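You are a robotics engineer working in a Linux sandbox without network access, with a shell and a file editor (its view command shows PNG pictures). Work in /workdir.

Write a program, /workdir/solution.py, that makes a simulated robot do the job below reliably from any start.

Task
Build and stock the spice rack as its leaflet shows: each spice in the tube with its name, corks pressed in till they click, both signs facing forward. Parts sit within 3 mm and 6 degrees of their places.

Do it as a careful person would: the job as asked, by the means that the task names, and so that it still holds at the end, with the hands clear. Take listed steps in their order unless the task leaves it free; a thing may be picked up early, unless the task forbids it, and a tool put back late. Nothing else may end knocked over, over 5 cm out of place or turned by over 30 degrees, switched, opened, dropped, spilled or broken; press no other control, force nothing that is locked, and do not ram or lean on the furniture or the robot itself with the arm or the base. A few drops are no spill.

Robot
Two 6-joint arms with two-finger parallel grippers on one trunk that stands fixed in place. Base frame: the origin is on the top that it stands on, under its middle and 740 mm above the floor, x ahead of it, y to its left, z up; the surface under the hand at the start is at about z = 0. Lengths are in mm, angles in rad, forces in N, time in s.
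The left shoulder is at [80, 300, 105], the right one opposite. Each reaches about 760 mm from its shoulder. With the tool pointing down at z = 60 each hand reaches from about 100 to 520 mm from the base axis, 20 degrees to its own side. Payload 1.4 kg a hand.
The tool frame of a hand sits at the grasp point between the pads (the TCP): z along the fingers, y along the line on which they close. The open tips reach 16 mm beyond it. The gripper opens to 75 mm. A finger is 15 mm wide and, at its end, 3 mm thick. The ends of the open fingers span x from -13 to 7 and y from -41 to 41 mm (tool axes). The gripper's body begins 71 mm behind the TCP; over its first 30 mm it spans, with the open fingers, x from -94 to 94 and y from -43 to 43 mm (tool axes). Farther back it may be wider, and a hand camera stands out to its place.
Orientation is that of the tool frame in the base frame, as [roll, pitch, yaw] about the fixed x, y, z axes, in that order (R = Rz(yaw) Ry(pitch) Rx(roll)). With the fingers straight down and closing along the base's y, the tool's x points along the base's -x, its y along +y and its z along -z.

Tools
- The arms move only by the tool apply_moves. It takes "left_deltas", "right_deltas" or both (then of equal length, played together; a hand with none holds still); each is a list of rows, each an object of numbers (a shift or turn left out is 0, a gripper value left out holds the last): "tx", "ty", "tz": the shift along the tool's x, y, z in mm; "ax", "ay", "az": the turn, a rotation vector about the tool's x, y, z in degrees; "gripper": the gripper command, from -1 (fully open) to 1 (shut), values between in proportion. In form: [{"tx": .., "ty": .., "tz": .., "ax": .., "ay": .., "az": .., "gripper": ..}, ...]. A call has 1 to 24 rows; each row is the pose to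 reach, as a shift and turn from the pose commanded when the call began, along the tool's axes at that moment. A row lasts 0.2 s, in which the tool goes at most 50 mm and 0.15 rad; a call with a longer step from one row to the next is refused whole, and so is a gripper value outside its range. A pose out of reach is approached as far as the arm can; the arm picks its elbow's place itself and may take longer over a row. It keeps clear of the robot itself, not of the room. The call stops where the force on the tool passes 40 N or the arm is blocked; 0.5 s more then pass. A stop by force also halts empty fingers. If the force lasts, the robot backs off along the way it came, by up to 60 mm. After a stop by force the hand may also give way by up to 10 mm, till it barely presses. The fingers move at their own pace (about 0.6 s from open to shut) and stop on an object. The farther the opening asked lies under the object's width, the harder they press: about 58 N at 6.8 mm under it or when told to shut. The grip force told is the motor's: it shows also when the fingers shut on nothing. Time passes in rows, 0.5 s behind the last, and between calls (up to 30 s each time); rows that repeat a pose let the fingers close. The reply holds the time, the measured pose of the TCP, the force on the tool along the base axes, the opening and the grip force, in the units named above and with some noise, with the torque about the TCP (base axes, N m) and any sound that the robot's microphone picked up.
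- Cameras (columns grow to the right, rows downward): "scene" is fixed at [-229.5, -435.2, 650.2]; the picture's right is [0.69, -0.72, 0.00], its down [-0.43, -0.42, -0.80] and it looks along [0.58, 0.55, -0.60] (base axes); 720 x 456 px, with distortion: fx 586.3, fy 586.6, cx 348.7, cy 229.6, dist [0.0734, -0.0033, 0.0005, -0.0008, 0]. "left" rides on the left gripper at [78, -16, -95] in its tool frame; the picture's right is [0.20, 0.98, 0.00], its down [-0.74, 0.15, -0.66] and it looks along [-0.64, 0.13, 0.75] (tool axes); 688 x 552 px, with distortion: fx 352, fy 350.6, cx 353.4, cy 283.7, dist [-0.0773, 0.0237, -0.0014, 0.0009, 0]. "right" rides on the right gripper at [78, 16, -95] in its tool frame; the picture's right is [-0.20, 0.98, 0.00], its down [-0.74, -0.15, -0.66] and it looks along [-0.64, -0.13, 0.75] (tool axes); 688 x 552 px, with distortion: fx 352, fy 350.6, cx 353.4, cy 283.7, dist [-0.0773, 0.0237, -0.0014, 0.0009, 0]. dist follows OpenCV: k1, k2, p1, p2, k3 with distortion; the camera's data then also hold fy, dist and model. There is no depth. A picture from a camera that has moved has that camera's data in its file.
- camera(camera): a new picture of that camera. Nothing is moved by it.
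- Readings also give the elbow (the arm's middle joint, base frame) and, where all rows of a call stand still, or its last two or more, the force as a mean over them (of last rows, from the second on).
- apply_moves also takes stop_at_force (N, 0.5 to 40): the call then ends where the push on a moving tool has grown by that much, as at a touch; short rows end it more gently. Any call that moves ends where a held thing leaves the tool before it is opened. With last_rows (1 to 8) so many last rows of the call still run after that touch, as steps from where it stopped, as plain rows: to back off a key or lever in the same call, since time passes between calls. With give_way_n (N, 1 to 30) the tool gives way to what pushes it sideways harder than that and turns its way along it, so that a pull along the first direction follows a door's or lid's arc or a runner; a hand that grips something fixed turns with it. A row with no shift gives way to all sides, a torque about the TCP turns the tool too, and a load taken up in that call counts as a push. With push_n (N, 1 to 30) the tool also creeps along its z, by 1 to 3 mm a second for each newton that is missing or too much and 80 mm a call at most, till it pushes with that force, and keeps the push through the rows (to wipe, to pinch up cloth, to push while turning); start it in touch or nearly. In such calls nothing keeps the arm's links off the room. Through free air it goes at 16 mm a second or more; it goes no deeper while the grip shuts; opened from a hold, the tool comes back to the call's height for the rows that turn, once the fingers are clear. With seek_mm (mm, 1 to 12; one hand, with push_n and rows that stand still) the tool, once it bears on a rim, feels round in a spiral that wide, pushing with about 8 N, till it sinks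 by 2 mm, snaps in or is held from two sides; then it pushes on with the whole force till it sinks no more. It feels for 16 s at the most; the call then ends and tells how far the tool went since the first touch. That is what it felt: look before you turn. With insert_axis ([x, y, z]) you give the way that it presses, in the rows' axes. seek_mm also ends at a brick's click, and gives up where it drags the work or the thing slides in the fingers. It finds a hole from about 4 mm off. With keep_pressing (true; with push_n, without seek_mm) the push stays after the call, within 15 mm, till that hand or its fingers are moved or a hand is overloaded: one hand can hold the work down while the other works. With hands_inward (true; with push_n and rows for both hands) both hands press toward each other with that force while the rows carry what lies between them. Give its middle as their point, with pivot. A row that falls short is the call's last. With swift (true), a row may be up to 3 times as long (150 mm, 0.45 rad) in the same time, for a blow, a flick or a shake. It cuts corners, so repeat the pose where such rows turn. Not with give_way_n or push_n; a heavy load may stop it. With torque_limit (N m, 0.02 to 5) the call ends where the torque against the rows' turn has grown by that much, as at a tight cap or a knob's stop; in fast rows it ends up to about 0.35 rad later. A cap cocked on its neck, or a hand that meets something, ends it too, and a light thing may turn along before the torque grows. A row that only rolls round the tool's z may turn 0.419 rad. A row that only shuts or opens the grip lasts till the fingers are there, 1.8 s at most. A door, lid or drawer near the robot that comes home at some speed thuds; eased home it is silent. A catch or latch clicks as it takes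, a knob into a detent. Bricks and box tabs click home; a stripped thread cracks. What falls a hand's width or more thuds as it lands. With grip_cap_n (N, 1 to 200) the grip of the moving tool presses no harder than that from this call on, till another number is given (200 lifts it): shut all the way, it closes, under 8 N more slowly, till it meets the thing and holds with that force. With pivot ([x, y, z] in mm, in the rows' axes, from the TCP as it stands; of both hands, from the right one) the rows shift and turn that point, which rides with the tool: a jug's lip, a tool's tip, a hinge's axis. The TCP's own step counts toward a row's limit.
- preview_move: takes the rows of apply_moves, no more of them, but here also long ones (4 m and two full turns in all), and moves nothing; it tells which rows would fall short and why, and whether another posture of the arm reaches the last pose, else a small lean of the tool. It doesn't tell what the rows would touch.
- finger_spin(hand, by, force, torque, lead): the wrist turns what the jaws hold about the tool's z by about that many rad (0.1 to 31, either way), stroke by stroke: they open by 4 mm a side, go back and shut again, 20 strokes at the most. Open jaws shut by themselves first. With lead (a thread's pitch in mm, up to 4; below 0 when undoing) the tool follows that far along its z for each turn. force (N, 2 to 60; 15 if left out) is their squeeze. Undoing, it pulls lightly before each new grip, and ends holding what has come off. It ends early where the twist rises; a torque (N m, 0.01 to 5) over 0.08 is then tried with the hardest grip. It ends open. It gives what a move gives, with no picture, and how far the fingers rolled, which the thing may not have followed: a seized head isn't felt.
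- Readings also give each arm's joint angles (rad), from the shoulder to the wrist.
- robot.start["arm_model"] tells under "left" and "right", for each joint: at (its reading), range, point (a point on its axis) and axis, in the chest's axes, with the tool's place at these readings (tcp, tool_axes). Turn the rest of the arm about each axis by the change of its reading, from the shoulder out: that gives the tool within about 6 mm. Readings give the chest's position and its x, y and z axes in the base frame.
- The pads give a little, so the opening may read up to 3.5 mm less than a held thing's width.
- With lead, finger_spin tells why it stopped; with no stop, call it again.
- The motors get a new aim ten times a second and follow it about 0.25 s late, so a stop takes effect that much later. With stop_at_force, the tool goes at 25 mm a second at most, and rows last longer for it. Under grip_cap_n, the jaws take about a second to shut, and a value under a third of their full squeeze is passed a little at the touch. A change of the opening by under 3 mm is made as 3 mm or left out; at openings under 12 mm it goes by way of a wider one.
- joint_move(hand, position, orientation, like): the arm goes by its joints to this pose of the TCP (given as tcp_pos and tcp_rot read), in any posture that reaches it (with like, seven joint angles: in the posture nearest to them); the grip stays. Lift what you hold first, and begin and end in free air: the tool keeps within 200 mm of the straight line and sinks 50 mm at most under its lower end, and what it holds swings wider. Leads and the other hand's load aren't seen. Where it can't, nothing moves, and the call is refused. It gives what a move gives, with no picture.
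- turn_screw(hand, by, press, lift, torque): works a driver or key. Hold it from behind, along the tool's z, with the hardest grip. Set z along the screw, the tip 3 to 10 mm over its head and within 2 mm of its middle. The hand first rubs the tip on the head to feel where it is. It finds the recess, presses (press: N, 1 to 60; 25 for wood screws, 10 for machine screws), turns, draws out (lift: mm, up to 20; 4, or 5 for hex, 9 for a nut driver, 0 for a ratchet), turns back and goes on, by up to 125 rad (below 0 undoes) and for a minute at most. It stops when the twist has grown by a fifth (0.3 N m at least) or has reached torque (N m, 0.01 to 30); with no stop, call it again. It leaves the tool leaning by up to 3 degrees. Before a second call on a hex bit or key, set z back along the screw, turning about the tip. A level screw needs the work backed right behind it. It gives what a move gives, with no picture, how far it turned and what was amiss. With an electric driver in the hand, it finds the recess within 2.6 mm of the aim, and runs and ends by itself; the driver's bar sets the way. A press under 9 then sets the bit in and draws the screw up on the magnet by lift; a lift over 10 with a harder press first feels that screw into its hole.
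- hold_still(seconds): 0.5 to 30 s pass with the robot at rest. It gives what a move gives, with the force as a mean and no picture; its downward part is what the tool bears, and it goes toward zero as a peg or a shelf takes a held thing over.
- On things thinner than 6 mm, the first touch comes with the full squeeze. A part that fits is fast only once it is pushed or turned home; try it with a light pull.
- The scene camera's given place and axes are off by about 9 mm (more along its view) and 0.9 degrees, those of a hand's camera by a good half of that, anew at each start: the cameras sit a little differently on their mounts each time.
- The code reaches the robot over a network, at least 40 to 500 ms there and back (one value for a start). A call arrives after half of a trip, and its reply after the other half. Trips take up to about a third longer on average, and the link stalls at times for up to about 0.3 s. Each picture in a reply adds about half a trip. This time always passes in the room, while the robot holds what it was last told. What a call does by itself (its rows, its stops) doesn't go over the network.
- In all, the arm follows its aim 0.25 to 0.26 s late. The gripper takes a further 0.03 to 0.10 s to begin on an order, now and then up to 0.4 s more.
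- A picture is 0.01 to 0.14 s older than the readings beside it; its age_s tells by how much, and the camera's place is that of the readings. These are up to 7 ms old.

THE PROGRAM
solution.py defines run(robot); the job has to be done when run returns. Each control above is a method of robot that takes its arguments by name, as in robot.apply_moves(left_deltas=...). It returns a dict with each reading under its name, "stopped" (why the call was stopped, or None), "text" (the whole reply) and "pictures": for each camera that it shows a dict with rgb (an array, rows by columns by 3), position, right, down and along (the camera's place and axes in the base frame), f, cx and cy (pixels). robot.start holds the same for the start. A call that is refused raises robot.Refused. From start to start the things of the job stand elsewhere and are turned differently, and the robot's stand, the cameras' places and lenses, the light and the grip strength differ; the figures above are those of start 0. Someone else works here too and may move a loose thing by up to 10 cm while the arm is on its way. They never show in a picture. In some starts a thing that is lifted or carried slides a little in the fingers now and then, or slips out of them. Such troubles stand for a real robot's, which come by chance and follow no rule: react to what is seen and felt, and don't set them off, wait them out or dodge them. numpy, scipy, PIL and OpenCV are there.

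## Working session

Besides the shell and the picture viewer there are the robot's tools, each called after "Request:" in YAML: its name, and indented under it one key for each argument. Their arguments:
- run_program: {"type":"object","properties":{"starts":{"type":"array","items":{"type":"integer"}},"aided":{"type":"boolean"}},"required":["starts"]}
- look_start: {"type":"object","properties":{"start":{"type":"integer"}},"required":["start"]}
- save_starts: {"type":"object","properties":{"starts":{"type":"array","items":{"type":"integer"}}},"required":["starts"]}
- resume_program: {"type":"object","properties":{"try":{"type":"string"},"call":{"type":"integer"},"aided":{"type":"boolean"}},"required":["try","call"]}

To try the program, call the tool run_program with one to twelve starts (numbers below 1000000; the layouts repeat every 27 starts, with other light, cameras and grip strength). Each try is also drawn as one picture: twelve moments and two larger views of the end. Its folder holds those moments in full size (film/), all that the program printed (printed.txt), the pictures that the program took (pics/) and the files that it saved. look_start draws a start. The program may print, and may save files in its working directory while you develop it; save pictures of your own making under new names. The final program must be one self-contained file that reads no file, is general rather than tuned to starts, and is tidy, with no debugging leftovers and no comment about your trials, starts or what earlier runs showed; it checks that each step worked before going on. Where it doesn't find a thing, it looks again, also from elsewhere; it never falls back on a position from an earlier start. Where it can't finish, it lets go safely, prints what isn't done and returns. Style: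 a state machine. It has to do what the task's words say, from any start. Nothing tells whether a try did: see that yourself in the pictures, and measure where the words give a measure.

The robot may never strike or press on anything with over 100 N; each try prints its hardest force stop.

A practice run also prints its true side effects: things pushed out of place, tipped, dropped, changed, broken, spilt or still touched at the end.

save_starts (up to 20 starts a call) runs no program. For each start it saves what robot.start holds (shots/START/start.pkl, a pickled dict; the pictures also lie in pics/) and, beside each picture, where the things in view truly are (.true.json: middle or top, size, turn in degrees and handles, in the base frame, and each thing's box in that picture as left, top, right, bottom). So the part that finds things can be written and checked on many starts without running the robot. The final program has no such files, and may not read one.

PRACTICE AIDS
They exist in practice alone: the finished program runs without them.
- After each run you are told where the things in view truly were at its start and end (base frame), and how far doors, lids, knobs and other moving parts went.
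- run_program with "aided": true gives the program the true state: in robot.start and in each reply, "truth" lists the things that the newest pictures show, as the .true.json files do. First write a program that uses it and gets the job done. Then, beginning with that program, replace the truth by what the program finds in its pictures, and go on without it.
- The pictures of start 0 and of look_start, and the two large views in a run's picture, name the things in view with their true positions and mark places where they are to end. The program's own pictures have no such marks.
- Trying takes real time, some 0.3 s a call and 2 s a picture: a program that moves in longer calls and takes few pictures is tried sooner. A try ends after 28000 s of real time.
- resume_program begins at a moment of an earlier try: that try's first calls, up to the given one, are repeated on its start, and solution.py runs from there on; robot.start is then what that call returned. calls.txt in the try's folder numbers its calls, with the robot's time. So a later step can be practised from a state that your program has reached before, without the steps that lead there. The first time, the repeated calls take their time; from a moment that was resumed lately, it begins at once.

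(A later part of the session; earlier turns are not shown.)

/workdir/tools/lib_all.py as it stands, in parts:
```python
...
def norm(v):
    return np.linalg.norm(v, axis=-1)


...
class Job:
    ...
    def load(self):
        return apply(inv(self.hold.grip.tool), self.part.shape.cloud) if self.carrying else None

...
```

Request:
run_program:
  starts: [259,260,261,262,263,264,265,266,267,268,269,270]

```text
start 259: the program ran to its end; ended at 1651 s after 555 calls; force stops 0; side effects: none; picture: runs/043_start259/film.png
truly, at the start (base frame, mm): rack base middle [358.0, 416.0, 11.0], turned -93.0 degrees; top rail middle [130.0, 438.0, 6.0], turned 170.0 degrees; rack upright middle [327.0, 243.0, 42.0], turned -90.0 degrees; rack upright middle [327.0, 187.0, 42.0], turned -90.0 degrees; red-labelled tube middle [214.0, 709.0, 53.0], turned -53.0 degrees; long cinnamon bark middle [377.0, 599.0, 45.0], turned -90.0 degrees; blue-labelled tube middle [120.0, 609.0, 53.0], turned 42.0 degrees; vanilla pod bundle middle [287.0, 599.0, 47.0], turned -90.0 degrees; green-labelled tube middle [125.0, 673.0, 53.0], turned -178.0 degrees; lemongrass stalk middle [197.0, 599.0, 47.0], turned -90.0 degrees; header sign middle [401.0, 215.0, 90.0], turned -90.0 degrees; cork stopper middle [174.0, 213.0, 13.0], turned 47.0 degrees; cork stopper middle [132.0, 349.0, 13.0], turned 50.0 degrees; ring burr middle [397.0, -295.0, 10.0], turned -55.0 degrees; steel crank middle [317.0, -331.0, 9.0], turned -90.0 degrees; walnut mill box middle [352.0, -160.0, 67.0], turned -90.0 degrees
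truly, at the end (base frame, mm): rack base middle [358.0, 415.0, 11.0], turned -93.0 degrees; top rail middle [358.0, 415.0, 76.0], turned -93.0 degrees; rack upright middle [353.0, 325.0, 46.0], turned -93.0 degrees; rack upright middle [363.0, 505.0, 46.0], turned -93.0 degrees; red-labelled tube middle [361.0, 467.0, 63.0], turned -106.0 degrees; long cinnamon bark middle [362.0, 467.0, 54.0], turned -108.0 degrees; blue-labelled tube middle [359.0, 415.0, 63.0], turned -6.0 degrees; vanilla pod bundle middle [359.0, 414.0, 56.0], turned -122.0 degrees; green-labelled tube middle [356.0, 363.0, 63.0], turned 119.0 degrees; lemongrass stalk middle [357.0, 362.0, 56.0], turned -138.0 degrees; header sign middle [395.0, 413.0, 95.0], turned -93.0 degrees; price sign middle [323.0, 416.0, 28.0], turned -93.0 degrees; cork stopper middle [356.0, 363.0, 117.0], turned 105.0 degrees; cork stopper middle [359.0, 415.0, 117.0], turned -152.0 degrees; cork stopper middle [361.0, 467.0, 117.0], turned -27.0 degrees; filling stand middle [287.0, 630.0, 9.0], turned -90.0 degrees
left upright: in place
right upright: in place
top rail: in place
red tube: in place
blue tube: in place
green tube: in place
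cinnamon: in place
vanilla: in place
lemongrass: in place
GRASP: the left arm didn't get through: it fell short
RECOVER: the left arm didn't get through: it fell short
cork of the red tube: in place
cork of the blue tube: in place
cork of the green tube: in place
GRASP: the left arm didn't get through: it fell short
price sign: in place
header sign: in place
The spice rack is built and stocked.

start 260: the program ran to its end; ended at 1947 s after 596 calls; force stops 0; side effects: none; picture: runs/043_start260/film.png
truly, at the start (base frame, mm): rack base middle [394.0, 94.0, 11.0], turned -96.0 degrees; top rail middle [255.0, 84.0, 6.0], turned -100.0 degrees; rack upright middle [342.0, -90.0, 42.0], turned -95.0 degrees; rack upright middle [337.0, -146.0, 42.0], turned -95.0 degrees; red-labelled tube middle [166.0, 315.0, 53.0], turned -120.0 degrees; long cinnamon bark middle [427.0, 249.0, 45.0], turned -90.0 degrees; blue-labelled tube middle [538.0, 359.0, 53.0], turned 173.0 degrees; vanilla pod bundle middle [337.0, 249.0, 47.0], turned -90.0 degrees; green-labelled tube middle [174.0, 166.0, 53.0], turned -158.0 degrees; lemongrass stalk middle [247.0, 249.0, 47.0], turned -90.0 degrees; header sign middle [413.0, -125.0, 90.0], turned -95.0 degrees; price sign middle [273.0, -112.0, 23.0], turned -95.0 degrees; cork stopper middle [80.0, -100.0, 13.0], turned -97.0 degrees; cork stopper middle [139.0, -36.0, 13.0], turned 50.0 degrees; cork stopper middle [161.0, -187.0, 13.0], turned 157.0 degrees; iron bridge middle [410.0, -315.0, 27.0], turned -90.0 degrees
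truly, at the end (base frame, mm): rack base middle [394.0, 93.0, 11.0], turned -96.0 degrees; top rail middle [394.0, 93.0, 76.0], turned -96.0 degrees; rack upright middle [404.0, 183.0, 46.0], turned -96.0 degrees; rack upright middle [384.0, 4.0, 46.0], turned -96.0 degrees; red-labelled tube middle [400.0, 146.0, 63.0], turned 175.0 degrees; long cinnamon bark middle [399.0, 145.0, 54.0], turned -95.0 degrees; blue-labelled tube middle [394.0, 93.0, 63.0], turned -179.0 degrees; vanilla pod bundle middle [398.0, 92.0, 56.0], turned -117.0 degrees; green-labelled tube middle [388.0, 42.0, 63.0], turned 165.0 degrees; lemongrass stalk middle [389.0, 41.0, 56.0], turned -143.0 degrees; header sign middle [430.0, 89.0, 95.0], turned -96.0 degrees; price sign middle [359.0, 97.0, 28.0], turned -96.0 degrees; cork stopper middle [394.0, 93.0, 117.0], turned -91.0 degrees; cork stopper middle [400.0, 146.0, 117.0], turned 73.0 degrees; cork stopper middle [388.0, 42.0, 117.0], turned 150.0 degrees; napkin middle [128.0, 517.0, 17.0], its own corners [[145.0, 559.0, 1.0], [205.0, 531.0, 13.0], [173.0, 482.0, 10.0], [17.0, 543.0, 1.0]], 30% lying open
left upright: in place
right upright: in place
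top rail: in place
red tube: in place
blue tube: in place
green tube: in place
cinnamon: in place
vanilla: in place
lemongrass: in place
cork of the red tube: in place
cork of the blue tube: in place
cork of the green tube: in place
price sign: in place
header sign: in place
The spice rack is built and stocked.

start 261: the program ran to its end; ended at 1827 s after 551 calls; force stops 0; side effects: none; picture: runs/043_start261/film.png
truly, at the start (base frame, mm): rack base middle [393.0, 361.0, 11.0], turned -93.0 degrees; top rail middle [284.0, 376.0, 6.0], turned -88.0 degrees; rack upright middle [371.0, 187.0, 42.0], turned -95.0 degrees; rack upright middle [366.0, 131.0, 42.0], turned -95.0 degrees; red-labelled tube middle [147.0, 425.0, 53.0], turned -5.0 degrees; long cinnamon bark middle [427.0, 549.0, 45.0], turned -90.0 degrees; blue-labelled tube middle [203.0, 438.0, 53.0], turned 170.0 degrees; vanilla pod bundle middle [337.0, 549.0, 47.0], turned -90.0 degrees; green-labelled tube middle [83.0, 597.0, 53.0], turned -119.0 degrees; lemongrass stalk middle [247.0, 549.0, 47.0], turned -90.0 degrees; header sign middle [442.0, 153.0, 90.0], turned -95.0 degrees; price sign middle [302.0, 165.0, 23.0], turned -95.0 degrees; cork stopper middle [217.0, 103.0, 13.0], turned -101.0 degrees; cork stopper middle [164.0, 555.0, 13.0], turned -160.0 degrees; cork stopper middle [206.0, 280.0, 13.0], turned 160.0 degrees; steel crank middle [367.0, -381.0, 9.0], turned -90.0 degrees
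truly, at the end (base frame, mm): rack base middle [393.0, 361.0, 11.0], turned -93.0 degrees; top rail middle [393.0, 361.0, 76.0], turned 87.0 degrees; rack upright middle [389.0, 271.0, 46.0], turned -93.0 degrees; rack upright middle [397.0, 451.0, 46.0], turned -93.0 degrees; red-labelled tube middle [395.0, 412.0, 63.0], turned 7.0 degrees; long cinnamon bark middle [395.0, 411.0, 54.0], turned -107.0 degrees; blue-labelled tube middle [393.0, 360.0, 63.0], turned 108.0 degrees; vanilla pod bundle middle [392.0, 360.0, 56.0], turned -123.0 degrees; green-labelled tube middle [390.0, 309.0, 63.0], turned 149.0 degrees; lemongrass stalk middle [391.0, 308.0, 56.0], turned -137.0 degrees; header sign middle [430.0, 360.0, 95.0], turned -93.0 degrees; price sign middle [358.0, 362.0, 28.0], turned -92.0 degrees; cork stopper middle [390.0, 309.0, 117.0], turned 1.0 degrees; cork stopper middle [395.0, 412.0, 117.0], turned -177.0 degrees; cork stopper middle [393.0, 360.0, 117.0], turned -174.0 degrees; filling stand middle [337.0, 580.0, 9.0], turned -90.0 degrees
left upright: in place
right upright: in place
top rail: in place
red tube: in place
blue tube: in place
green tube: in place
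cinnamon: in place
vanilla: in place
lemongrass: in place
cork of the red tube: in place
cork of the blue tube: in place
cork of the green tube: in place
price sign: in place
header sign: in place
The spice rack is built and stocked.

start 262: the program ran to its end; ended at 1857 s after 615 calls; force stops 0; side effects: none; picture: runs/043_start262/film.png
truly, at the start (base frame, mm): rack base middle [387.0, 83.0, 11.0], turned 82.0 degrees; top rail middle [256.0, 76.0, 6.0], turned -87.0 degrees; rack upright middle [326.0, -95.0, 42.0], turned -96.0 degrees; rack upright middle [320.0, -151.0, 42.0], turned -96.0 degrees; red-labelled tube middle [351.0, 353.0, 53.0], turned -7.0 degrees; long cinnamon bark middle [427.0, 249.0, 45.0], turned -90.0 degrees; blue-labelled tube middle [118.0, 130.0, 53.0], turned 66.0 degrees; vanilla pod bundle middle [337.0, 249.0, 47.0], turned -90.0 degrees; green-labelled tube middle [179.0, 68.0, 53.0], turned 142.0 degrees; lemongrass stalk middle [247.0, 249.0, 47.0], turned -90.0 degrees; header sign middle [396.0, -131.0, 90.0], turned -96.0 degrees; price sign middle [256.0, -116.0, 23.0], turned -96.0 degrees; cork stopper middle [119.0, 56.0, 13.0], turned -20.0 degrees; cork stopper middle [152.0, -69.0, 13.0], turned -133.0 degrees; cork stopper middle [20.0, -95.0, 13.0], turned -89.0 degrees; iron bridge middle [410.0, -315.0, 27.0], turned -90.0 degrees
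truly, at the end (base frame, mm): rack base middle [347.0, 85.0, 11.0], turned -87.0 degrees; top rail middle [348.0, 85.0, 76.0], turned -87.0 degrees; rack upright middle [344.0, 175.0, 46.0], turned -87.0 degrees; rack upright middle [352.0, -5.0, 46.0], turned -87.0 degrees; red-labelled tube middle [345.0, 137.0, 63.0], turned -44.0 degrees; long cinnamon bark middle [346.0, 137.0, 54.0], turned -102.0 degrees; blue-labelled tube middle [347.0, 86.0, 63.0], turned 63.0 degrees; vanilla pod bundle middle [348.0, 85.0, 56.0], turned -117.0 degrees; green-labelled tube middle [350.0, 33.0, 63.0], turned 158.0 degrees; lemongrass stalk middle [349.0, 33.0, 56.0], turned -147.0 degrees; header sign middle [384.0, 86.0, 95.0], turned -87.0 degrees; price sign middle [312.0, 84.0, 28.0], turned -87.0 degrees; cork stopper middle [347.0, 86.0, 117.0], turned -1.0 degrees; cork stopper middle [345.0, 137.0, 117.0], turned -100.0 degrees; cork stopper middle [350.0, 33.0, 117.0], turned -176.0 degrees; napkin middle [128.0, 517.0, 17.0], its own corners [[145.0, 559.0, 1.0], [205.0, 531.0, 13.0], [173.0, 482.0, 10.0], [17.0, 543.0, 1.0]], 30% lying open
left upright: in place
right upright: in place
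top rail: in place
red tube: in place
blue tube: in place
green tube: in place
cinnamon: in place
vanilla: in place
lemongrass: in place
cork of the red tube: in place
cork of the blue tube: in place
cork of the green tube: in place
price sign: in place
header sign: in place
The spice rack is built and stocked.

start 263: the program ran to its end; ended at 1685 s after 556 calls; force stops 0; side effects: none; picture: runs/043_start263/film.png
truly, at the start (base frame, mm): rack base middle [377.0, 279.0, 11.0], turned -86.0 degrees; top rail middle [250.0, 290.0, 6.0], turned -96.0 degrees; rack upright middle [365.0, 106.0, 42.0], turned -97.0 degrees; rack upright middle [358.0, 51.0, 42.0], turned -97.0 degrees; red-labelled tube middle [365.0, 560.0, 53.0], turned 8.0 degrees; long cinnamon bark middle [427.0, 449.0, 45.0], turned -90.0 degrees; blue-labelled tube middle [139.0, 495.0, 53.0], turned -12.0 degrees; vanilla pod bundle middle [337.0, 449.0, 47.0], turned -90.0 degrees; green-labelled tube middle [175.0, 435.0, 53.0], turned 106.0 degrees; lemongrass stalk middle [247.0, 449.0, 47.0], turned -90.0 degrees; header sign middle [435.0, 69.0, 90.0], turned -97.0 degrees; price sign middle [295.0, 87.0, 23.0], turned -97.0 degrees; cork stopper middle [353.0, -46.0, 13.0], turned -149.0 degrees; cork stopper middle [544.0, 1.0, 13.0], turned -1.0 degrees; cork stopper middle [130.0, 190.0, 13.0], turned -52.0 degrees; walnut mill box middle [402.0, -310.0, 67.0], turned -90.0 degrees
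truly, at the end (base frame, mm): rack base middle [377.0, 279.0, 11.0], turned -86.0 degrees; top rail middle [377.0, 279.0, 76.0], turned 93.0 degrees; rack upright middle [382.0, 189.0, 46.0], turned -87.0 degrees; rack upright middle [371.0, 369.0, 46.0], turned -86.0 degrees; red-labelled tube middle [373.0, 330.0, 63.0], turned -33.0 degrees; long cinnamon bark middle [372.0, 330.0, 54.0], turned -116.0 degrees; blue-labelled tube middle [377.0, 279.0, 63.0], turned -99.0 degrees; vanilla pod bundle middle [376.0, 279.0, 56.0], turned -118.0 degrees; green-labelled tube middle [380.0, 228.0, 63.0], turned 5.0 degrees; lemongrass stalk middle [379.0, 227.0, 56.0], turned -146.0 degrees; header sign middle [412.0, 281.0, 95.0], turned -86.0 degrees; price sign middle [341.0, 277.0, 28.0], turned -86.0 degrees; cork stopper middle [377.0, 279.0, 117.0], turned 137.0 degrees; cork stopper middle [380.0, 228.0, 117.0], turned 4.0 degrees; cork stopper middle [373.0, 330.0, 117.0], turned -31.0 degrees; filling stand middle [337.0, 480.0, 9.0], turned -90.0 degrees
cork of the green tube: found
left upright: in place
right upright: in place
top rail: in place
red tube: in place
blue tube: in place
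green tube: in place
cinnamon: in place
vanilla: in place
lemongrass: in place
cork of the red tube: in place
cork of the blue tube: in place
cork of the green tube: in place
price sign: in place
CHECK: the header sign isn't in its place
header sign: found
The spice rack is built and stocked.

start 264: the program ran to its end; ended at 1762 s after 568 calls; force stops 0; side effects: none; picture: runs/043_start264/film.png
truly, at the start (base frame, mm): rack base middle [370.0, 64.0, 11.0], turned -101.0 degrees; top rail middle [223.0, 21.0, 6.0], turned -89.0 degrees; rack upright middle [372.0, -114.0, 42.0], turned -92.0 degrees; rack upright middle [370.0, -170.0, 42.0], turned -92.0 degrees; red-labelled tube middle [61.0, 124.0, 53.0], turned 67.0 degrees; long cinnamon bark middle [434.0, 229.0, 45.0], turned -93.0 degrees; blue-labelled tube middle [370.0, 359.0, 53.0], turned 134.0 degrees; vanilla pod bundle middle [344.0, 233.0, 47.0], turned -93.0 degrees; green-labelled tube middle [119.0, 154.0, 53.0], turned -24.0 degrees; lemongrass stalk middle [254.0, 238.0, 47.0], turned -93.0 degrees; header sign middle [445.0, -144.0, 90.0], turned -92.0 degrees; price sign middle [304.0, -139.0, 23.0], turned -92.0 degrees; cork stopper middle [125.0, -153.0, 13.0], turned -126.0 degrees; cork stopper middle [116.0, 0.0, 13.0], turned -74.0 degrees; cork stopper middle [622.0, -121.0, 13.0], turned 11.0 degrees; iron bridge middle [410.0, -315.0, 27.0], turned -90.0 degrees
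truly, at the end (base frame, mm): rack base middle [370.0, 64.0, 11.0], turned -101.0 degrees; top rail middle [371.0, 64.0, 76.0], turned -101.0 degrees; rack upright middle [388.0, 152.0, 46.0], turned -101.0 degrees; rack upright middle [353.0, -24.0, 46.0], turned -101.0 degrees; red-labelled tube middle [380.0, 115.0, 63.0], turned 100.0 degrees; long cinnamon bark middle [380.0, 115.0, 54.0], turned -102.0 degrees; blue-labelled tube middle [370.0, 64.0, 63.0], turned 78.0 degrees; vanilla pod bundle middle [370.0, 63.0, 56.0], turned -117.0 degrees; green-labelled tube middle [360.0, 14.0, 63.0], turned -33.0 degrees; lemongrass stalk middle [360.0, 14.0, 56.0], turned -144.0 degrees; header sign middle [405.0, 56.0, 95.0], turned -101.0 degrees; price sign middle [336.0, 71.0, 28.0], turned -102.0 degrees; cork stopper middle [370.0, 64.0, 117.0], turned -62.0 degrees; cork stopper middle [380.0, 115.0, 117.0], turned 34.0 degrees; cork stopper middle [360.0, 14.0, 117.0], turned 15.0 degrees; napkin middle [128.0, 517.0, 17.0], its own corners [[145.0, 559.0, 1.0], [205.0, 531.0, 13.0], [173.0, 482.0, 10.0], [17.0, 543.0, 1.0]], 30% lying open
cork of the green tube: found
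left upright: in place
right upright: in place
top rail: in place
red tube: in place
blue tube: in place
green tube: in place
cinnamon: in place
vanilla: in place
lemongrass: in place
cork of the red tube: in place
cork of the blue tube: in place
cork of the green tube: in place
price sign: in place
header sign: in place
The spice rack is built and stocked.

start 265: the program ran to its end; ended at 1741 s after 547 calls; force stops 0; side effects: none; picture: runs/043_start265/film.png
truly, at the start (base frame, mm): rack base middle [400.0, 137.0, 11.0], turned -86.0 degrees; top rail middle [289.0, 112.0, 6.0], turned -91.0 degrees; rack upright middle [357.0, -76.0, 42.0], turned -92.0 degrees; rack upright middle [355.0, -132.0, 42.0], turned -92.0 degrees; red-labelled tube middle [204.0, 414.0, 53.0], turned 149.0 degrees; long cinnamon bark middle [435.0, 290.0, 45.0], turned -89.0 degrees; blue-labelled tube middle [363.0, 410.0, 53.0], turned -93.0 degrees; vanilla pod bundle middle [345.0, 289.0, 47.0], turned -89.0 degrees; green-labelled tube middle [150.0, 213.0, 53.0], turned -156.0 degrees; lemongrass stalk middle [255.0, 288.0, 47.0], turned -89.0 degrees; header sign middle [430.0, -107.0, 90.0], turned -92.0 degrees; price sign middle [289.0, -102.0, 23.0], turned -92.0 degrees; cork stopper middle [218.0, 148.0, 13.0], turned 60.0 degrees; cork stopper middle [137.0, -198.0, 13.0], turned -159.0 degrees; cork stopper middle [203.0, -146.0, 13.0], turned -134.0 degrees; iron bridge middle [410.0, -265.0, 27.0], turned -90.0 degrees
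truly, at the end (base frame, mm): rack base middle [399.0, 137.0, 11.0], turned -86.0 degrees; top rail middle [399.0, 138.0, 76.0], turned -87.0 degrees; rack upright middle [394.0, 227.0, 46.0], turned -87.0 degrees; rack upright middle [404.0, 47.0, 46.0], turned -87.0 degrees; red-labelled tube middle [396.0, 189.0, 63.0], turned 63.0 degrees; long cinnamon bark middle [397.0, 190.0, 54.0], turned -86.0 degrees; blue-labelled tube middle [400.0, 137.0, 63.0], turned -134.0 degrees; vanilla pod bundle middle [399.0, 139.0, 56.0], turned -116.0 degrees; green-labelled tube middle [402.0, 85.0, 63.0], turned 163.0 degrees; lemongrass stalk middle [402.0, 86.0, 56.0], turned -146.0 degrees; header sign middle [436.0, 138.0, 95.0], turned -86.0 degrees; price sign middle [365.0, 135.0, 28.0], turned -86.0 degrees; cork stopper middle [402.0, 85.0, 117.0], turned 34.0 degrees; cork stopper middle [400.0, 137.0, 117.0], turned -96.0 degrees; cork stopper middle [396.0, 189.0, 117.0], turned -54.0 degrees; napkin middle [128.0, 567.0, 17.0], its own corners [[145.0, 609.0, 1.0], [205.0, 581.0, 13.0], [173.0, 532.0, 10.0], [17.0, 593.0, 1.0]], 30% lying open
left upright: in place
right upright: in place
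top rail: in place
red tube: in place
blue tube: in place
green tube: in place
cinnamon: in place
vanilla: in place
lemongrass: in place
cork of the red tube: in place
cork of the blue tube: in place
cork of the green tube: in place
price sign: in place
header sign: in place
The spice rack is built and stocked.

start 266: the program ran to its end; ended at 2098 s after 658 calls; force stops 0; side effects: none; picture: runs/043_start266/film.png
truly, at the start (base frame, mm): rack base middle [398.0, 364.0, 11.0], turned -94.0 degrees; top rail middle [156.0, 431.0, 6.0], turned 3.0 degrees; rack upright middle [363.0, 186.0, 42.0], turned -100.0 degrees; rack upright middle [354.0, 131.0, 42.0], turned -100.0 degrees; red-labelled tube middle [112.0, 498.0, 53.0], turned -172.0 degrees; long cinnamon bark middle [427.0, 549.0, 45.0], turned -90.0 degrees; blue-labelled tube middle [390.0, 658.0, 53.0], turned -83.0 degrees; vanilla pod bundle middle [337.0, 549.0, 47.0], turned -90.0 degrees; green-labelled tube middle [139.0, 549.0, 53.0], turned -28.0 degrees; lemongrass stalk middle [247.0, 549.0, 47.0], turned -90.0 degrees; header sign middle [431.0, 146.0, 90.0], turned -100.0 degrees; price sign middle [292.0, 170.0, 23.0], turned -100.0 degrees; cork stopper middle [221.0, 215.0, 13.0], turned 61.0 degrees; cork stopper middle [517.0, 109.0, 13.0], turned -15.0 degrees; cork stopper middle [190.0, 367.0, 13.0], turned -165.0 degrees; steel crank middle [367.0, -381.0, 9.0], turned -90.0 degrees
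truly, at the end (base frame, mm): rack base middle [398.0, 364.0, 11.0], turned -94.0 degrees; top rail middle [397.0, 363.0, 76.0], turned -94.0 degrees; rack upright middle [391.0, 274.0, 46.0], turned -94.0 degrees; rack upright middle [403.0, 454.0, 46.0], turned -94.0 degrees; red-labelled tube middle [401.0, 415.0, 63.0], turned 151.0 degrees; long cinnamon bark middle [400.0, 415.0, 54.0], turned -108.0 degrees; blue-labelled tube middle [398.0, 363.0, 63.0], turned -118.0 degrees; vanilla pod bundle middle [397.0, 363.0, 56.0], turned -124.0 degrees; green-labelled tube middle [394.0, 312.0, 63.0], turned -108.0 degrees; lemongrass stalk middle [395.0, 311.0, 56.0], turned -140.0 degrees; header sign middle [434.0, 361.0, 95.0], turned -94.0 degrees; price sign middle [363.0, 365.0, 28.0], turned -94.0 degrees; cork stopper middle [398.0, 363.0, 117.0], turned -152.0 degrees; cork stopper middle [401.0, 415.0, 117.0], turned -3.0 degrees; cork stopper middle [394.0, 312.0, 117.0], turned -46.0 degrees; filling stand middle [337.0, 580.0, 9.0], turned -90.0 degrees
left upright: in place
right upright: in place
top rail: in place
red tube: in place
blue tube: in place
green tube: in place
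cinnamon: in place
vanilla: in place
lemongrass: in place
cork of the red tube: in place
cork of the blue tube: in place
cork of the green tube: in place
price sign: in place
header sign: in place
The spice rack is built and stocked.

start 267: the program ran to its end; ended at 1737 s after 572 calls; force stops 0; side effects: none; picture: runs/043_start267/film.png
truly, at the start (base frame, mm): rack base middle [383.0, 80.0, 11.0], turned -77.0 degrees; top rail middle [245.0, 67.0, 6.0], turned -85.0 degrees; rack upright middle [377.0, -107.0, 42.0], turned -90.0 degrees; rack upright middle [377.0, -163.0, 42.0], turned -90.0 degrees; red-labelled tube middle [112.0, 176.0, 53.0], turned -81.0 degrees; long cinnamon bark middle [434.0, 238.0, 45.0], turned -90.0 degrees; blue-labelled tube middle [254.0, 356.0, 53.0], turned 113.0 degrees; vanilla pod bundle middle [344.0, 238.0, 47.0], turned -90.0 degrees; green-labelled tube middle [240.0, -80.0, 53.0], turned -156.0 degrees; lemongrass stalk middle [254.0, 237.0, 47.0], turned -90.0 degrees; header sign middle [451.0, -135.0, 90.0], turned -90.0 degrees; price sign middle [310.0, -135.0, 23.0], turned -90.0 degrees; cork stopper middle [158.0, 61.0, 13.0], turned 128.0 degrees; cork stopper middle [171.0, -135.0, 13.0], turned 18.0 degrees; cork stopper middle [239.0, -142.0, 13.0], turned -157.0 degrees; iron bridge middle [410.0, -315.0, 27.0], turned -90.0 degrees
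truly, at the end (base frame, mm): rack base middle [383.0, 80.0, 11.0], turned -77.0 degrees; top rail middle [383.0, 81.0, 76.0], turned -77.0 degrees; rack upright middle [363.0, 168.0, 46.0], turned -77.0 degrees; rack upright middle [404.0, -7.0, 46.0], turned -77.0 degrees; red-labelled tube middle [370.0, 131.0, 63.0], turned -81.0 degrees; long cinnamon bark middle [372.0, 131.0, 54.0], turned -107.0 degrees; blue-labelled tube middle [382.0, 81.0, 63.0], turned 37.0 degrees; vanilla pod bundle middle [387.0, 78.0, 56.0], turned -107.0 degrees; green-labelled tube middle [395.0, 30.0, 63.0], turned -142.0 degrees; lemongrass stalk middle [398.0, 29.0, 56.0], turned -145.0 degrees; header sign middle [419.0, 88.0, 95.0], turned -77.0 degrees; price sign middle [350.0, 72.0, 28.0], turned -77.0 degrees; cork stopper middle [382.0, 81.0, 117.0], turned 157.0 degrees; cork stopper middle [370.0, 131.0, 117.0], turned 46.0 degrees; cork stopper middle [395.0, 30.0, 117.0], turned -129.0 degrees; napkin middle [128.0, 517.0, 17.0], its own corners [[145.0, 559.0, 1.0], [205.0, 531.0, 13.0], [173.0, 482.0, 10.0], [17.0, 543.0, 1.0]], 30% lying open
left upright: in place
right upright: in place
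top rail: in place
red tube: in place
blue tube: in place
green tube: in place
cinnamon: in place
vanilla: in place
lemongrass: in place
cork of the red tube: in place
cork of the blue tube: in place
cork of the green tube: in place
price sign: in place
header sign: in place
The spice rack is built and stocked.

start 268: the program ran to its end; ended at 1964 s after 587 calls; force stops 0; side effects: none; picture: runs/043_start268/film.png
truly, at the start (base frame, mm): rack base middle [403.0, 73.0, 11.0], turned -95.0 degrees; top rail middle [248.0, 73.0, 6.0], turned -98.0 degrees; rack upright middle [377.0, -107.0, 42.0], turned -90.0 degrees; rack upright middle [377.0, -163.0, 42.0], turned -90.0 degrees; red-labelled tube middle [101.0, 158.0, 53.0], turned 67.0 degrees; long cinnamon bark middle [433.0, 230.0, 45.0], turned -93.0 degrees; blue-labelled tube middle [297.0, 356.0, 53.0], turned -14.0 degrees; vanilla pod bundle middle [343.0, 235.0, 47.0], turned -93.0 degrees; green-labelled tube middle [124.0, 66.0, 53.0], turned -155.0 degrees; lemongrass stalk middle [253.0, 240.0, 47.0], turned -93.0 degrees; header sign middle [451.0, -135.0, 90.0], turned -90.0 degrees; price sign middle [310.0, -135.0, 23.0], turned -90.0 degrees; cork stopper middle [101.0, 9.0, 13.0], turned 46.0 degrees; cork stopper middle [245.0, -100.0, 13.0], turned 1.0 degrees; cork stopper middle [256.0, -154.0, 13.0], turned -169.0 degrees; iron bridge middle [410.0, -315.0, 27.0], turned -90.0 degrees
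truly, at the end (base frame, mm): rack base middle [403.0, 73.0, 11.0], turned -95.0 degrees; top rail middle [402.0, 73.0, 76.0], turned -95.0 degrees; rack upright middle [410.0, 163.0, 46.0], turned -95.0 degrees; rack upright middle [395.0, -17.0, 46.0], turned -95.0 degrees; red-labelled tube middle [408.0, 125.0, 63.0], turned 76.0 degrees; long cinnamon bark middle [408.0, 125.0, 54.0], turned -110.0 degrees; blue-labelled tube middle [402.0, 73.0, 63.0], turned -64.0 degrees; vanilla pod bundle middle [403.0, 73.0, 56.0], turned -107.0 degrees; green-labelled tube middle [398.0, 22.0, 63.0], turned -116.0 degrees; lemongrass stalk middle [400.0, 26.0, 56.0], turned -147.0 degrees; header sign middle [439.0, 69.0, 95.0], turned -95.0 degrees; price sign middle [368.0, 76.0, 28.0], turned -95.0 degrees; cork stopper middle [408.0, 125.0, 117.0], turned -64.0 degrees; cork stopper middle [398.0, 22.0, 117.0], turned 28.0 degrees; cork stopper middle [402.0, 73.0, 117.0], turned -152.0 degrees; napkin middle [128.0, 517.0, 17.0], its own corners [[145.0, 559.0, 1.0], [205.0, 531.0, 13.0], [173.0, 482.0, 10.0], [17.0, 543.0, 1.0]], 30% lying open
left upright: in place
right upright: in place
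top rail: in place
red tube: in place
blue tube: in place
green tube: in place
cinnamon: in place
vanilla: in place
lemongrass: in place
cork of the red tube: in place
REACH: the cork of the blue tube isn't where it was
cork of the blue tube: found
cork of the green tube: in place
cork of the blue tube: in place
price sign: in place
REACH: the header sign isn't where it was
header sign: found
header sign: in place
The spice rack is built and stocked.

start 269: the program ran to its end; ended at 1900 s after 579 calls; force stops 0; side effects: none; picture: runs/043_start269/film.png
truly, at the start (base frame, mm): rack base middle [393.0, 93.0, 11.0], turned -104.0 degrees; top rail middle [173.0, 97.0, 6.0], turned -92.0 degrees; rack upright middle [311.0, -100.0, 42.0], turned -75.0 degrees; rack upright middle [325.0, -154.0, 42.0], turned -75.0 degrees; red-labelled tube middle [397.0, 362.0, 53.0], turned 30.0 degrees; long cinnamon bark middle [427.0, 249.0, 45.0], turned -90.0 degrees; blue-labelled tube middle [260.0, 98.0, 53.0], turned 95.0 degrees; vanilla pod bundle middle [337.0, 249.0, 47.0], turned -90.0 degrees; green-labelled tube middle [302.0, 363.0, 53.0], turned -6.0 degrees; lemongrass stalk middle [247.0, 249.0, 47.0], turned -90.0 degrees; header sign middle [389.0, -108.0, 90.0], turned -75.0 degrees; price sign middle [253.0, -145.0, 23.0], turned -75.0 degrees; cork stopper middle [84.0, 50.0, 13.0], turned 156.0 degrees; cork stopper middle [508.0, -192.0, 13.0], turned -106.0 degrees; cork stopper middle [236.0, 40.0, 13.0], turned 30.0 degrees; iron bridge middle [410.0, -315.0, 27.0], turned -90.0 degrees
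truly, at the end (base frame, mm): rack base middle [393.0, 93.0, 11.0], turned -104.0 degrees; top rail middle [393.0, 93.0, 76.0], turned -104.0 degrees; rack upright middle [372.0, 6.0, 46.0], turned -104.0 degrees; rack upright middle [415.0, 180.0, 46.0], turned -104.0 degrees; red-labelled tube middle [405.0, 143.0, 63.0], turned -14.0 degrees; long cinnamon bark middle [406.0, 141.0, 54.0], turned -104.0 degrees; blue-labelled tube middle [393.0, 92.0, 63.0], turned 111.0 degrees; vanilla pod bundle middle [395.0, 93.0, 56.0], turned -103.0 degrees; green-labelled tube middle [381.0, 42.0, 63.0], turned -68.0 degrees; lemongrass stalk middle [381.0, 42.0, 56.0], turned -153.0 degrees; header sign middle [429.0, 85.0, 95.0], turned -104.0 degrees; price sign middle [359.0, 101.0, 28.0], turned -104.0 degrees; cork stopper middle [405.0, 143.0, 117.0], turned -84.0 degrees; cork stopper middle [393.0, 92.0, 117.0], turned -77.0 degrees; cork stopper middle [381.0, 42.0, 117.0], turned 15.0 degrees; napkin middle [128.0, 517.0, 17.0], its own corners [[145.0, 559.0, 1.0], [205.0, 531.0, 13.0], [173.0, 482.0, 10.0], [17.0, 543.0, 1.0]], 30% lying open
left upright: in place
right upright: in place
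top rail: in place
red tube: in place
blue tube: in place
green tube: in place
cinnamon: in place
vanilla: in place
lemongrass: in place
cork of the red tube: in place
cork of the blue tube: in place
cork of the green tube: in place
price sign: in place
header sign: in place
The spice rack is built and stocked.

start 270: the program ran to its end; ended at 2050 s after 662 calls; force stops 0; side effects: none; picture: runs/043_start270/film.png
truly, at the start (base frame, mm): rack base middle [405.0, 62.0, 11.0], turned -81.0 degrees; top rail middle [188.0, 114.0, 6.0], turned 159.0 degrees; rack upright middle [339.0, -115.0, 42.0], turned -82.0 degrees; rack upright middle [346.0, -171.0, 42.0], turned -82.0 degrees; red-labelled tube middle [369.0, 361.0, 53.0], turned 61.0 degrees; long cinnamon bark middle [436.0, 243.0, 45.0], turned -89.0 degrees; blue-labelled tube middle [435.0, 303.0, 58.0], turned -89.0 degrees; vanilla pod bundle middle [346.0, 242.0, 47.0], turned -89.0 degrees; lemongrass stalk middle [256.0, 241.0, 47.0], turned -89.0 degrees; header sign middle [416.0, -133.0, 90.0], turned -82.0 degrees; price sign middle [276.0, -152.0, 23.0], turned -82.0 degrees; cork stopper middle [218.0, -3.0, 13.0], turned -83.0 degrees; cork stopper middle [133.0, -118.0, 13.0], turned -126.0 degrees; cork stopper middle [144.0, -56.0, 13.0], turned -90.0 degrees; iron bridge middle [410.0, -315.0, 27.0], turned -90.0 degrees; burr spindle middle [465.0, -350.0, 64.0], turned -90.0 degrees
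truly, at the end (base frame, mm): rack base middle [406.0, 62.0, 11.0], turned -81.0 degrees; top rail middle [405.0, 62.0, 76.0], turned 99.0 degrees; rack upright middle [391.0, 150.0, 46.0], turned -81.0 degrees; rack upright middle [420.0, -27.0, 46.0], turned -81.0 degrees; red-labelled tube middle [398.0, 112.0, 63.0], turned 25.0 degrees; long cinnamon bark middle [399.0, 112.0, 54.0], turned -97.0 degrees; blue-labelled tube middle [406.0, 62.0, 63.0], turned -127.0 degrees; vanilla pod bundle middle [406.0, 62.0, 56.0], turned -112.0 degrees; green-labelled tube middle [414.0, 10.0, 63.0], turned 168.0 degrees; lemongrass stalk middle [416.0, 11.0, 56.0], turned -140.0 degrees; header sign middle [442.0, 68.0, 95.0], turned -81.0 degrees; price sign middle [371.0, 55.0, 28.0], turned -80.0 degrees; cork stopper middle [414.0, 10.0, 117.0], turned -74.0 degrees; cork stopper middle [398.0, 112.0, 117.0], turned -42.0 degrees; cork stopper middle [406.0, 62.0, 117.0], turned -63.0 degrees; napkin middle [128.0, 517.0, 17.0], its own corners [[145.0, 559.0, 1.0], [205.0, 531.0, 13.0], [173.0, 482.0, 10.0], [17.0, 543.0, 1.0]], 30% lying open
left upright: in place
right upright: in place
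top rail: in place
red tube: in place
blue tube: in place
green tube: in place
cinnamon: in place
vanilla: in place
lemongrass: in place
cork of the red tube: in place
cork of the blue tube: in place
cork of the green tube: in place
price sign: in place
header sign: in place
The spice rack is built and stocked.
```

```bash
cd /workdir; for s in 259 260 261 262 263 264 265 266 267 268 269 270; do echo == $s; grep -E "centred|plan (cinn|vani|lemon)" runs/043_start$s/trace.txt | paste - - | cut -c1-150; done; cat src/drop.py | head -80; cat src/tilt.py | head -60
```

```text
== 259
   plan cinnamon l20(0.1,0.1) cpu70	   centred 290 [ 0.9  0.5  0.3  0.   0.  -0.2] [1.  0.2]
   plan vanilla l21(0.1,0.1) cpu72	   centred 324 [ 1.3  0.3 -0.7 -0.2  0.   0.3] [1.1 0.2]
   plan lemongrass l21(0.1,0.1) cpu76	   centred 358 [ 1.9  1.3 -0.3 -0.  -0.1 -0.1] [2.1 0.4]
== 260
   plan cinnamon l20(0.1,0.1) cpu75	   centred 314 [ 1.  -0.6 -0.9  0.1  0.3 -0.2] [1.  0.2]
   plan vanilla l20(0.1,0.2) cpu79	   centred 343 [ 1.3 -0.8 -0.  -0.2 -0.1  0. ] [1.1 0.2]
   plan lemongrass l28(0.4,0.1) cpu84	   centred 383 [ 2.6 -1.1 -0.6  0.   0.   0. ] [2.1 0.4]
== 261
   plan cinnamon l20(0.1,0.1) cpu73	   centred 292 [ 1.3  0.1  0.2  0.1 -0.   0.1] [1.  0.2]
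   plan vanilla l20(0.1,0.1) cpu75	   centred 326 [ 0.6  0.5  0.2  0.  -0.1  0. ] [1.1 0.2]
   plan lemongrass l20(0.1,0.1) cpu78	   centred 358 [ 2.   0.3 -0.1  0.1 -0.2 -0.1] [2.1 0.4]
== 262
   plan cinnamon l20(0.1,0.1) cpu106	   centred 357 [ 1.2 -0.3 -0.4  0.1  0.  -0.1] [1.  0.2]
   plan vanilla l20(0.1,0.1) cpu109	   centred 385 [ 0.8 -0.2  0.6  0.1 -0.2  0. ] [1.1 0.2]
   plan lemongrass l21(0.3,0.1) cpu112	   centred 422 [ 1.4 -1.3  0.   0.2  0.1 -0. ] [2.1 0.4]
== 263
   plan cinnamon l20(0.1,0.1) cpu79	   centred 304 [ 0.7  0.2 -0.5 -0.   0.2  0.1] [1.  0.1]
   plan vanilla l21(0.1,0.1) cpu81	   centred 336 [ 0.8  0.1  0.   0.1  0.  -0.2] [1.1 0.1]
   plan lemongrass l21(0.1,0.1) cpu85	   centred 370 [ 2.  -0.5  0.5 -0.2 -0.   0. ] [2.1 0.3]
== 264
   plan cinnamon l20(0.1,0.1) cpu86	   centred 312 [ 0.6 -0.2  0.1  0.  -0.  -0. ] [1.  0.1]
   plan vanilla l20(0.1,0.1) cpu88	   centred 341 [ 0.9 -1.   0.5  0.   0.1 -0.2] [1.1 0.1]
   plan lemongrass l20(0.3,0.1) cpu92	   centred 377 [ 1.5 -0.8  0.2 -0.   0.   0. ] [2.1 0.2]
== 265
   plan cinnamon l21(0.2,0.1) cpu79	   centred 307 [ 0.8  0.1  0.5  0.  -0.  -0. ] [1.  0.1]
   plan vanilla l20(0.1,0.1) cpu81	   centred 340 [ 1.2 -0.2  0.5 -0.2  0.   0.1] [1.1 0.1]
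   plan lemongrass l21(0.3,0.2) cpu85	   centred 376 [ 1.5 -0.1  0.4  0.   0.  -0.1] [2.1 0.3]
== 266
   plan cinnamon l21(0.1,0.1) cpu78	   centred 306 [0.9 0.  0.3 0.  0.  0. ] [1.  0.2]
   plan vanilla l21(0.1,0.1) cpu81	   centred 342 [0.7 0.3 0.1 0.  0.  0.1] [1.1 0.2]
   plan lemongrass l21(0.1,0.1) cpu85	   centred 374 [ 1.9 -0.  -0.   0.   0.   0. ] [2.1 0.3]
== 267
   plan cinnamon l20(0.1,0.1) cpu79	   centred 293 [ 0.8 -0.2 -0.1 -0.   0.  -0.2] [1.  0.1]
   plan vanilla l21(0.1,0.1) cpu81	   centred 328 [ 0.9 -0.7  0.1 -0.2 -0.  -0.3] [1.1 0.1]
   plan lemongrass l20(0.3,0.3) cpu86	   centred 363 [ 1.5 -1.3  0.4 -0.2 -0.   0. ] [2.1 0.2]
== 268
   plan cinnamon l21(0.1,0.1) cpu78	   centred 289 [ 0.7 -0.1  0.1 -0.1 -0.  -0.2] [1.  0.2]
   plan vanilla l21(0.1,0.1) cpu81	   centred 325 [ 1.1 -0.8  0.3 -0.1 -0.  -0.2] [1.1 0.2]
   plan lemongrass l21(0.3,0.2) cpu84	   centred 359 [ 1.6 -1.1 -0.9  0.1 -0.1 -0.1] [2.1 0.4]
== 269
   plan cinnamon l20(0.1,0.1) cpu82	   centred 311 [ 1.2 -0.4  0.6  0.  -0.   0.1] [1.  0.1]
   plan vanilla l20(0.1,0.2) cpu84	   centred 343 [ 1.  -0.1 -0.2  0.  -0.1  0. ] [1.1 0.2]
   plan lemongrass l20(0.3,0.3) cpu88	   centred 381 [ 0.8 -1.6 -0.5  0.1  0.1 -0.2] [2.1 0.3]
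== 270
   plan cinnamon l20(0.1,0.2) cpu74	   centred 295 [ 1.3 -0.4  0.7 -0.2  0.  -0.1] [1.  0.2]
   plan vanilla l28(0.1,0.1) cpu78	   centred 329 [ 0.7 -0.3 -0.2 -0.  -0.  -0.1] [1.1 0.2]
   plan lemongrass l28(0.3,0.1) cpu82	   centred 363 [ 2.  -0.6  0.2  0.2 -0.   0.2] [2.1 0.3]
def HOOK(job):
    job.wake();job.survey();B=job.bench;rng=np.random.default_rng(int(os.getcwd().split('start')[1]));rows=[]
    TN={'cinnamon':'long cinnamon bark','vanilla':'vanilla pod bundle','lemongrass':'lemongrass stalk'}
    def true(part):
        job.arm.snapshot();t=[t for t in ST['truth'] if t['name']==TN[part.name]]
        return (np.array(t[0]['centre']),t[0]['tilt']) if t else (None,None)
    n=0
    for part in B.step(5)[::-1]:
        try:
            if part.T is None or not job.begin(part,()): continue
            if not stands_upright(job.legs[0].place.T): continue
            job.reach();job.grasp();job.carry();arm,hold=job.arm,job.hold
            arm.settle(hold.tool(12),hold.foot(),1.0);job.sink(-15,6);arm.ease(arm.T,8,0.6);hold.T=shifted(hold.T,hold.height()*Z)
            while n<45:
                n+=1;h=rng.choice([16,26,34,42,42,50])+rng.uniform(-2,2);tilt=rng.choice([0,0,0,1.5]);a=rng.uniform(0,6.28)
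                P=shifted(pose(turn(tilt*DEG*np.array([math.cos(a),math.sin(a),0]))@hold.T[:3,:3],hold.T[:3,3]),h*Z)@hold.grip.tool
                arm.ease(P,8);c0,t0=true(part)
                arm.open_to(34);arm.wait();c1,t1=true(part)
                if c0 is None: break
                rows.append((part.name,h,tilt,c0,t0,c1,t1));pickle.dump(rows,open('drops.pkl','wb'))
                if c1 is None or t1>5: break
                hold.T=shifted(hold.T,(c1-c0)*[1,1,0])
                T=B.spot(arm.picture(),part,hold.T,(1.5,4))
                if T is not None: hold.T=shifted(hold.T,(T-hold.T)[:3,3]*[1,1,0])
                arm.ease(hold.tool(),8);arm.shut(200)
                if not hold.grip.fits(arm.gap): break
                hold.grip=hold.grip.as_taken(inv(hold.T)@arm.T)
            arm.open_to(34);job.carrying=False;part.T=hold.T;arm.slide(shifted(arm.T,50*Z))
        except Trouble as e: print(part.name,e);break
    print(len(rows),'drops');raise SystemExit
TN={'cinnamon':'long cinnamon bark','vanilla':'vanilla pod bundle','lemongrass':'lemongrass stalk'}
OUT=[];LAST={}
_note=Arm.note
def note(arm,reply):
    if reply.get('truth') is not None: LAST['truth']=reply['truth']
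    return _note(arm,reply)
Arm.note=note
def tru(name):
    t=[t for t in LAST.get('truth',[]) if t['name']==TN[name]]
    return t[0] if t else None
def scan(job,tag,n=22):
    arm,hold,part=job.arm,job.hold,job.part
    rng=np.random.default_rng(len(OUT));T0=arm.calibration.tool(arm.aim-arm.bias);c=apply(hold.part_pose(),45*Z);rows=[]
    arm.wait();rows.append((arm.T,arm.q,tru(part.name)))
    for k in range(n):
        a=k*2.4;r=[0.5,1.5,0.7,1.7,1.2][k%5]*DEG
        R=turn(r*np.array([math.cos(a),math.sin(a),0]))
        arm.ease(pose(R@T0[:3,:3],c+R@(T0[:3,3]-c)),4,0.6);rows.append((arm.T,arm.q,tru(part.name)))
    arm.ease(T0)
    OUT.append(dict(tag=tag,name=part.name,rows=rows,T=hold.T,grips=list(GR),base=job.bench.base.T,cam=arm.calibration.camera(arm.q)));pickle.dump(OUT,open('tilt.pkl','wb'))
GR=[]
_lag=Job.look_at_grip
def look_at_grip(job):
    if job.part.kind.drop and not GR: GR.append(job.hold.grip.tool)
    p=_lag(job)
    if job.part.kind.drop: GR.append(job.hold.grip.tool)
    return p
Job.look_at_grip=look_at_grip
_take=Job.take
def take(job):
    GR.clear();s=_take(job)
    if job.part.kind.drop: job.arm.ease(job.hold.tool(job.hold.rise));job.arm.snapshot();scan(job,'pick')
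    return s
Job.take=take
_release=Job.release
def release(job):
    if job.part.kind.drop and job.part.put_in:
        scan(job,'place');job.arm.wait();a=tru(job.part.name);T=job.arm.T
        s=_release(job);job.arm.snapshot();LAST['truth']=ST['truth']
        OUT.append(dict(tag='drop',name=job.part.name,a=a,b=tru(job.part.name),T=T,base=[t for t in LAST['truth'] if t['name']=='rack base']));pickle.dump(OUT,open('tilt.pkl','wb'))
        return s
    return _release(job)
Job.release=release
_reach=Job.reach
def reach(job):
    if job.part.step>5 and job.away_from is None: raise Abort('spices done')
    return _reach(job)
Job.reach=reach
```

```bash
cd /workdir; cat > /tmp/d38.py <<'EOF'
import pickle,glob,numpy as np
R=[]
for f in sorted(glob.glob('runs/038_start*/drops.pkl')):
    for n,h,t,c0,t0,c1,t1 in pickle.load(open(f,'rb')):
        if c1 is not None: R.append((n,h,t,t0,np.linalg.norm((c1-c0)[:2]),t1))
print(len(R),set(r[0] for r in R), sorted(set(r[3] for r in R))[:20])
A=np.array([r[1:] for r in R],float)
for t in sorted(set(np.round(A[:,2]))):
    for lo,hi in((0,20),(20,30),(30,38),(38,46),(46,60)):
        s=A[(np.round(A[:,2])==t)&(A[:,0]>lo)&(A[:,0]<=hi)]
        if len(s): print('tilt',t,'h',lo,hi,'n',len(s),np.sort(s[:,3].round(1))[::-1][:14])
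EOF
python /tmp/d38.py; head -40 tools/sp4.py; head -50 tools/sp5.py; head -40 tools/sp6.py
```

```text
91 {'lemongrass', 'cinnamon', 'vanilla'} [0, 1, 2]
tilt 0.0 h 0 20 n 6 [1. 1. 0. 0. 0. 0.]
tilt 0.0 h 20 30 n 7 [1. 0. 0. 0. 0. 0. 0.]
tilt 0.0 h 30 38 n 5 [1. 0. 0. 0. 0.]
tilt 0.0 h 38 46 n 15 [1. 1. 1. 1. 0. 0. 0. 0. 0. 0. 0. 0. 0. 0.]
tilt 0.0 h 46 60 n 5 [49.5  0.   0.   0.   0. ]
tilt 1.0 h 0 20 n 10 [1.4 1.  0.  0.  0.  0.  0.  0.  0.  0. ]
tilt 1.0 h 20 30 n 6 [47.7  1.   1.   0.   0.   0. ]
tilt 1.0 h 30 38 n 6 [56.5 50.2 50.1 49.2  1.   0. ]
tilt 1.0 h 38 46 n 10 [340.1  58.1  51.7   1.    1.    1.    1.    0.    0.    0. ]
tilt 1.0 h 46 60 n 6 [81.5 56.   1.4  1.   1.   0. ]
tilt 2.0 h 0 20 n 3 [49.   2.2  1.4]
tilt 2.0 h 20 30 n 2 [50.4 48.5]
tilt 2.0 h 30 38 n 3 [58.7 52.6 47. ]
tilt 2.0 h 38 46 n 4 [60.8 59.1 56.9 49.9]
tilt 2.0 h 46 60 n 3 [266.6  58.8  53.2]
from dev import *
D=sum((pickle.load(open(f,'rb')) for f in glob.glob('/tmp/sp3_*.pkl')),[])
def stick(radius,length,end,taper,ties=()):
    return Shape([cylinder(2*radius,taper,length-taper),cylinder(2*end,0,length)],[circle(0,0,z,end,2) for z in (0,length)]+[circle(0,0,z,5.8,2) for z in ties])
V={'cinnamon':[('cur',BARK)],'vanilla':[('cur',PODS)],'lemongrass':[('cur',STALK),('4.85/3.5',stick(6,84,4.85,3.5))]}
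for k,vs in V.items():
  for name,shape in vs:
   for d0 in (-4,0,4):
    R=[]
    for run,kk,p,T0,tool,things in D[::2]:
        if kk!=k: continue
        T=shifted(T0,d0*unit(apply(T0,50*Z)-p.T[:3,3]));r=[]
        a=unit((T0[:3,3]-p.T[:3,3])*[1,1,0])
        for i in range(8):
            T,fit=locate_widely(p,shape,T,GRIP_SPREADS[:1],things,tool,(4,2));r.append((T[:3,3]-T0[:3,3])@a)
        R.append(r+[(T-T0)[2,3],fit.support])
    R=np.array(R);print(k,name,d0,len(R),R.mean(0),R.std(0)[-3])
print(inv(T0)@p.T)
from dev import *
N={'cinnamon':('long cinnamon bark',90,-52),'vanilla':('vanilla pod bundle',0,0),'lemongrass':('lemongrass stalk',-90,52)}
FS=Shape(FILLING_STAND.solids,[FILLING_STAND.edges]+[circle(31,y,18,7.2,2) for y in(-90,0,90)])
for run in sys.argv[1:]:
    tr=trace(run)
    for k,(name,y,x) in N.items():
        P={s:[n for ss,p,n in tr if ss==s and p==k] for s in('REACH','GRASP','AIM')}
        if len(P['REACH'])!=1 or len(P['AIM'])!=3: continue
        arms,B=run_state(run,P['REACH'][0]);B.fix_rack();part=[x for x in B.parts if x.name==k][0];st=B.stands[1];st.shape=FS
        p1,p2,p3=[run_pic(run,n,arms) for n in (P['REACH'][0],P['GRASP'][0],P['AIM'][2])]
        T=B.spot(p1,part,part.T,(2.5,5,12));T=B.spot(p2,part,T,(1.5,4));part.T=T
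        S,fit=locate_widely(p2,FS,st.T,RACK_SPREADS,B.things(st),pose(None,T[:3,3]))
        H=min((apply(S,np.array([sx*31,yy,5.])) for yy in(-90,0,90) for sx in(1,-1)),key=lambda h:norm(h-T[:3,3]))
        a=unit((T[:3,3]-p2.T[:3,3])*[1,1,0]);e=T[:3,3]-H
        b=[t for t in p3.truth if t['name']=='rack base'];s=[t for t in p3.truth if t['name']==name]
        if not b or not s: continue
        seat=apply(true_pose(b[0]),x*X);a3=unit((seat-p3.T[:3,3])*[1,1,0]);f=np.array(s[0]['centre'])-seat
        print(k[0],run,p2.hand[0],'%.1f %.1f %.1f  %.1f %.1f %.1f  %.2f %d %.1f %.1f'%(e@a,e@np.cross(Z,a),e[2],f@a3,f@np.cross(Z,a3),f[2]+part.shape.height/2-139,fit.support,fit.count,H[2]-5,T[2,3]-5),flush=True)
from dev import *
def stick(radius,length,end,taper,ties=(),rim=False):
    return Shape([cylinder(2*radius,taper,length-taper),cylinder(2*end,0,length)],[circle(0,0,z,end,2) for z in (0,length)]+[circle(0,0,z,5.8,2) for z in ties]+[circle(0,0,z,radius,2) for z in (taper,length-taper) if rim])
TI=(18.5,21.5,60.5,63.5)
V={'vanilla':[('cur',PODS),('4.5/2',stick(5.3,84,4.5,2,TI)),('4.0/2',stick(5.3,84,4,2,TI))],'lemongrass':[('cur',STALK),('4.85/3.5',stick(6,84,4.85,3.5)),('4.4/3.5',stick(6,84,4.4,3.5)),('4.85r',stick(6,84,4.85,3.5,rim=True))]}
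for run in sys.argv[1:]:
    tr=trace(run)
    for k,vs in V.items():
        P={s:[n for ss,p,n in tr if ss==s and p==k] for s in('REACH','GRASP','AIM')}
        if len(P['REACH'])!=1 or len(P['AIM'])!=3: continue
        arms,B=run_state(run,P['REACH'][0]);B.fix_rack();part=[x for x in B.parts if x.name==k][0]
        p1,p2=[run_pic(run,n,arms) for n in (P['REACH'][0],P['GRASP'][0])]
        for name,shape in vs:
            part.shape=shape
            T=B.spot(p1,part,part.T,(2.5,5,12))
            if T is not None: T=B.spot(p2,part,T,(1.5,4))
            if T is None: print(k[0]+name,run,'nan nan nan nan');continue
            sup=locate([p2],shape,T,np.full(6,1e-3),B.things(part))[1].support
            if name=='cur': T0=T
            a=unit((T[:3,3]-p2.T[:3,3])*[1,1,0]);e=(T-T0)[:3,3]
            print(k[0]+name,run,'%.2f %.2f %.2f %.2f'%(e@a,e[2],sup,(T-part.T)[2,3]),flush=True)
```

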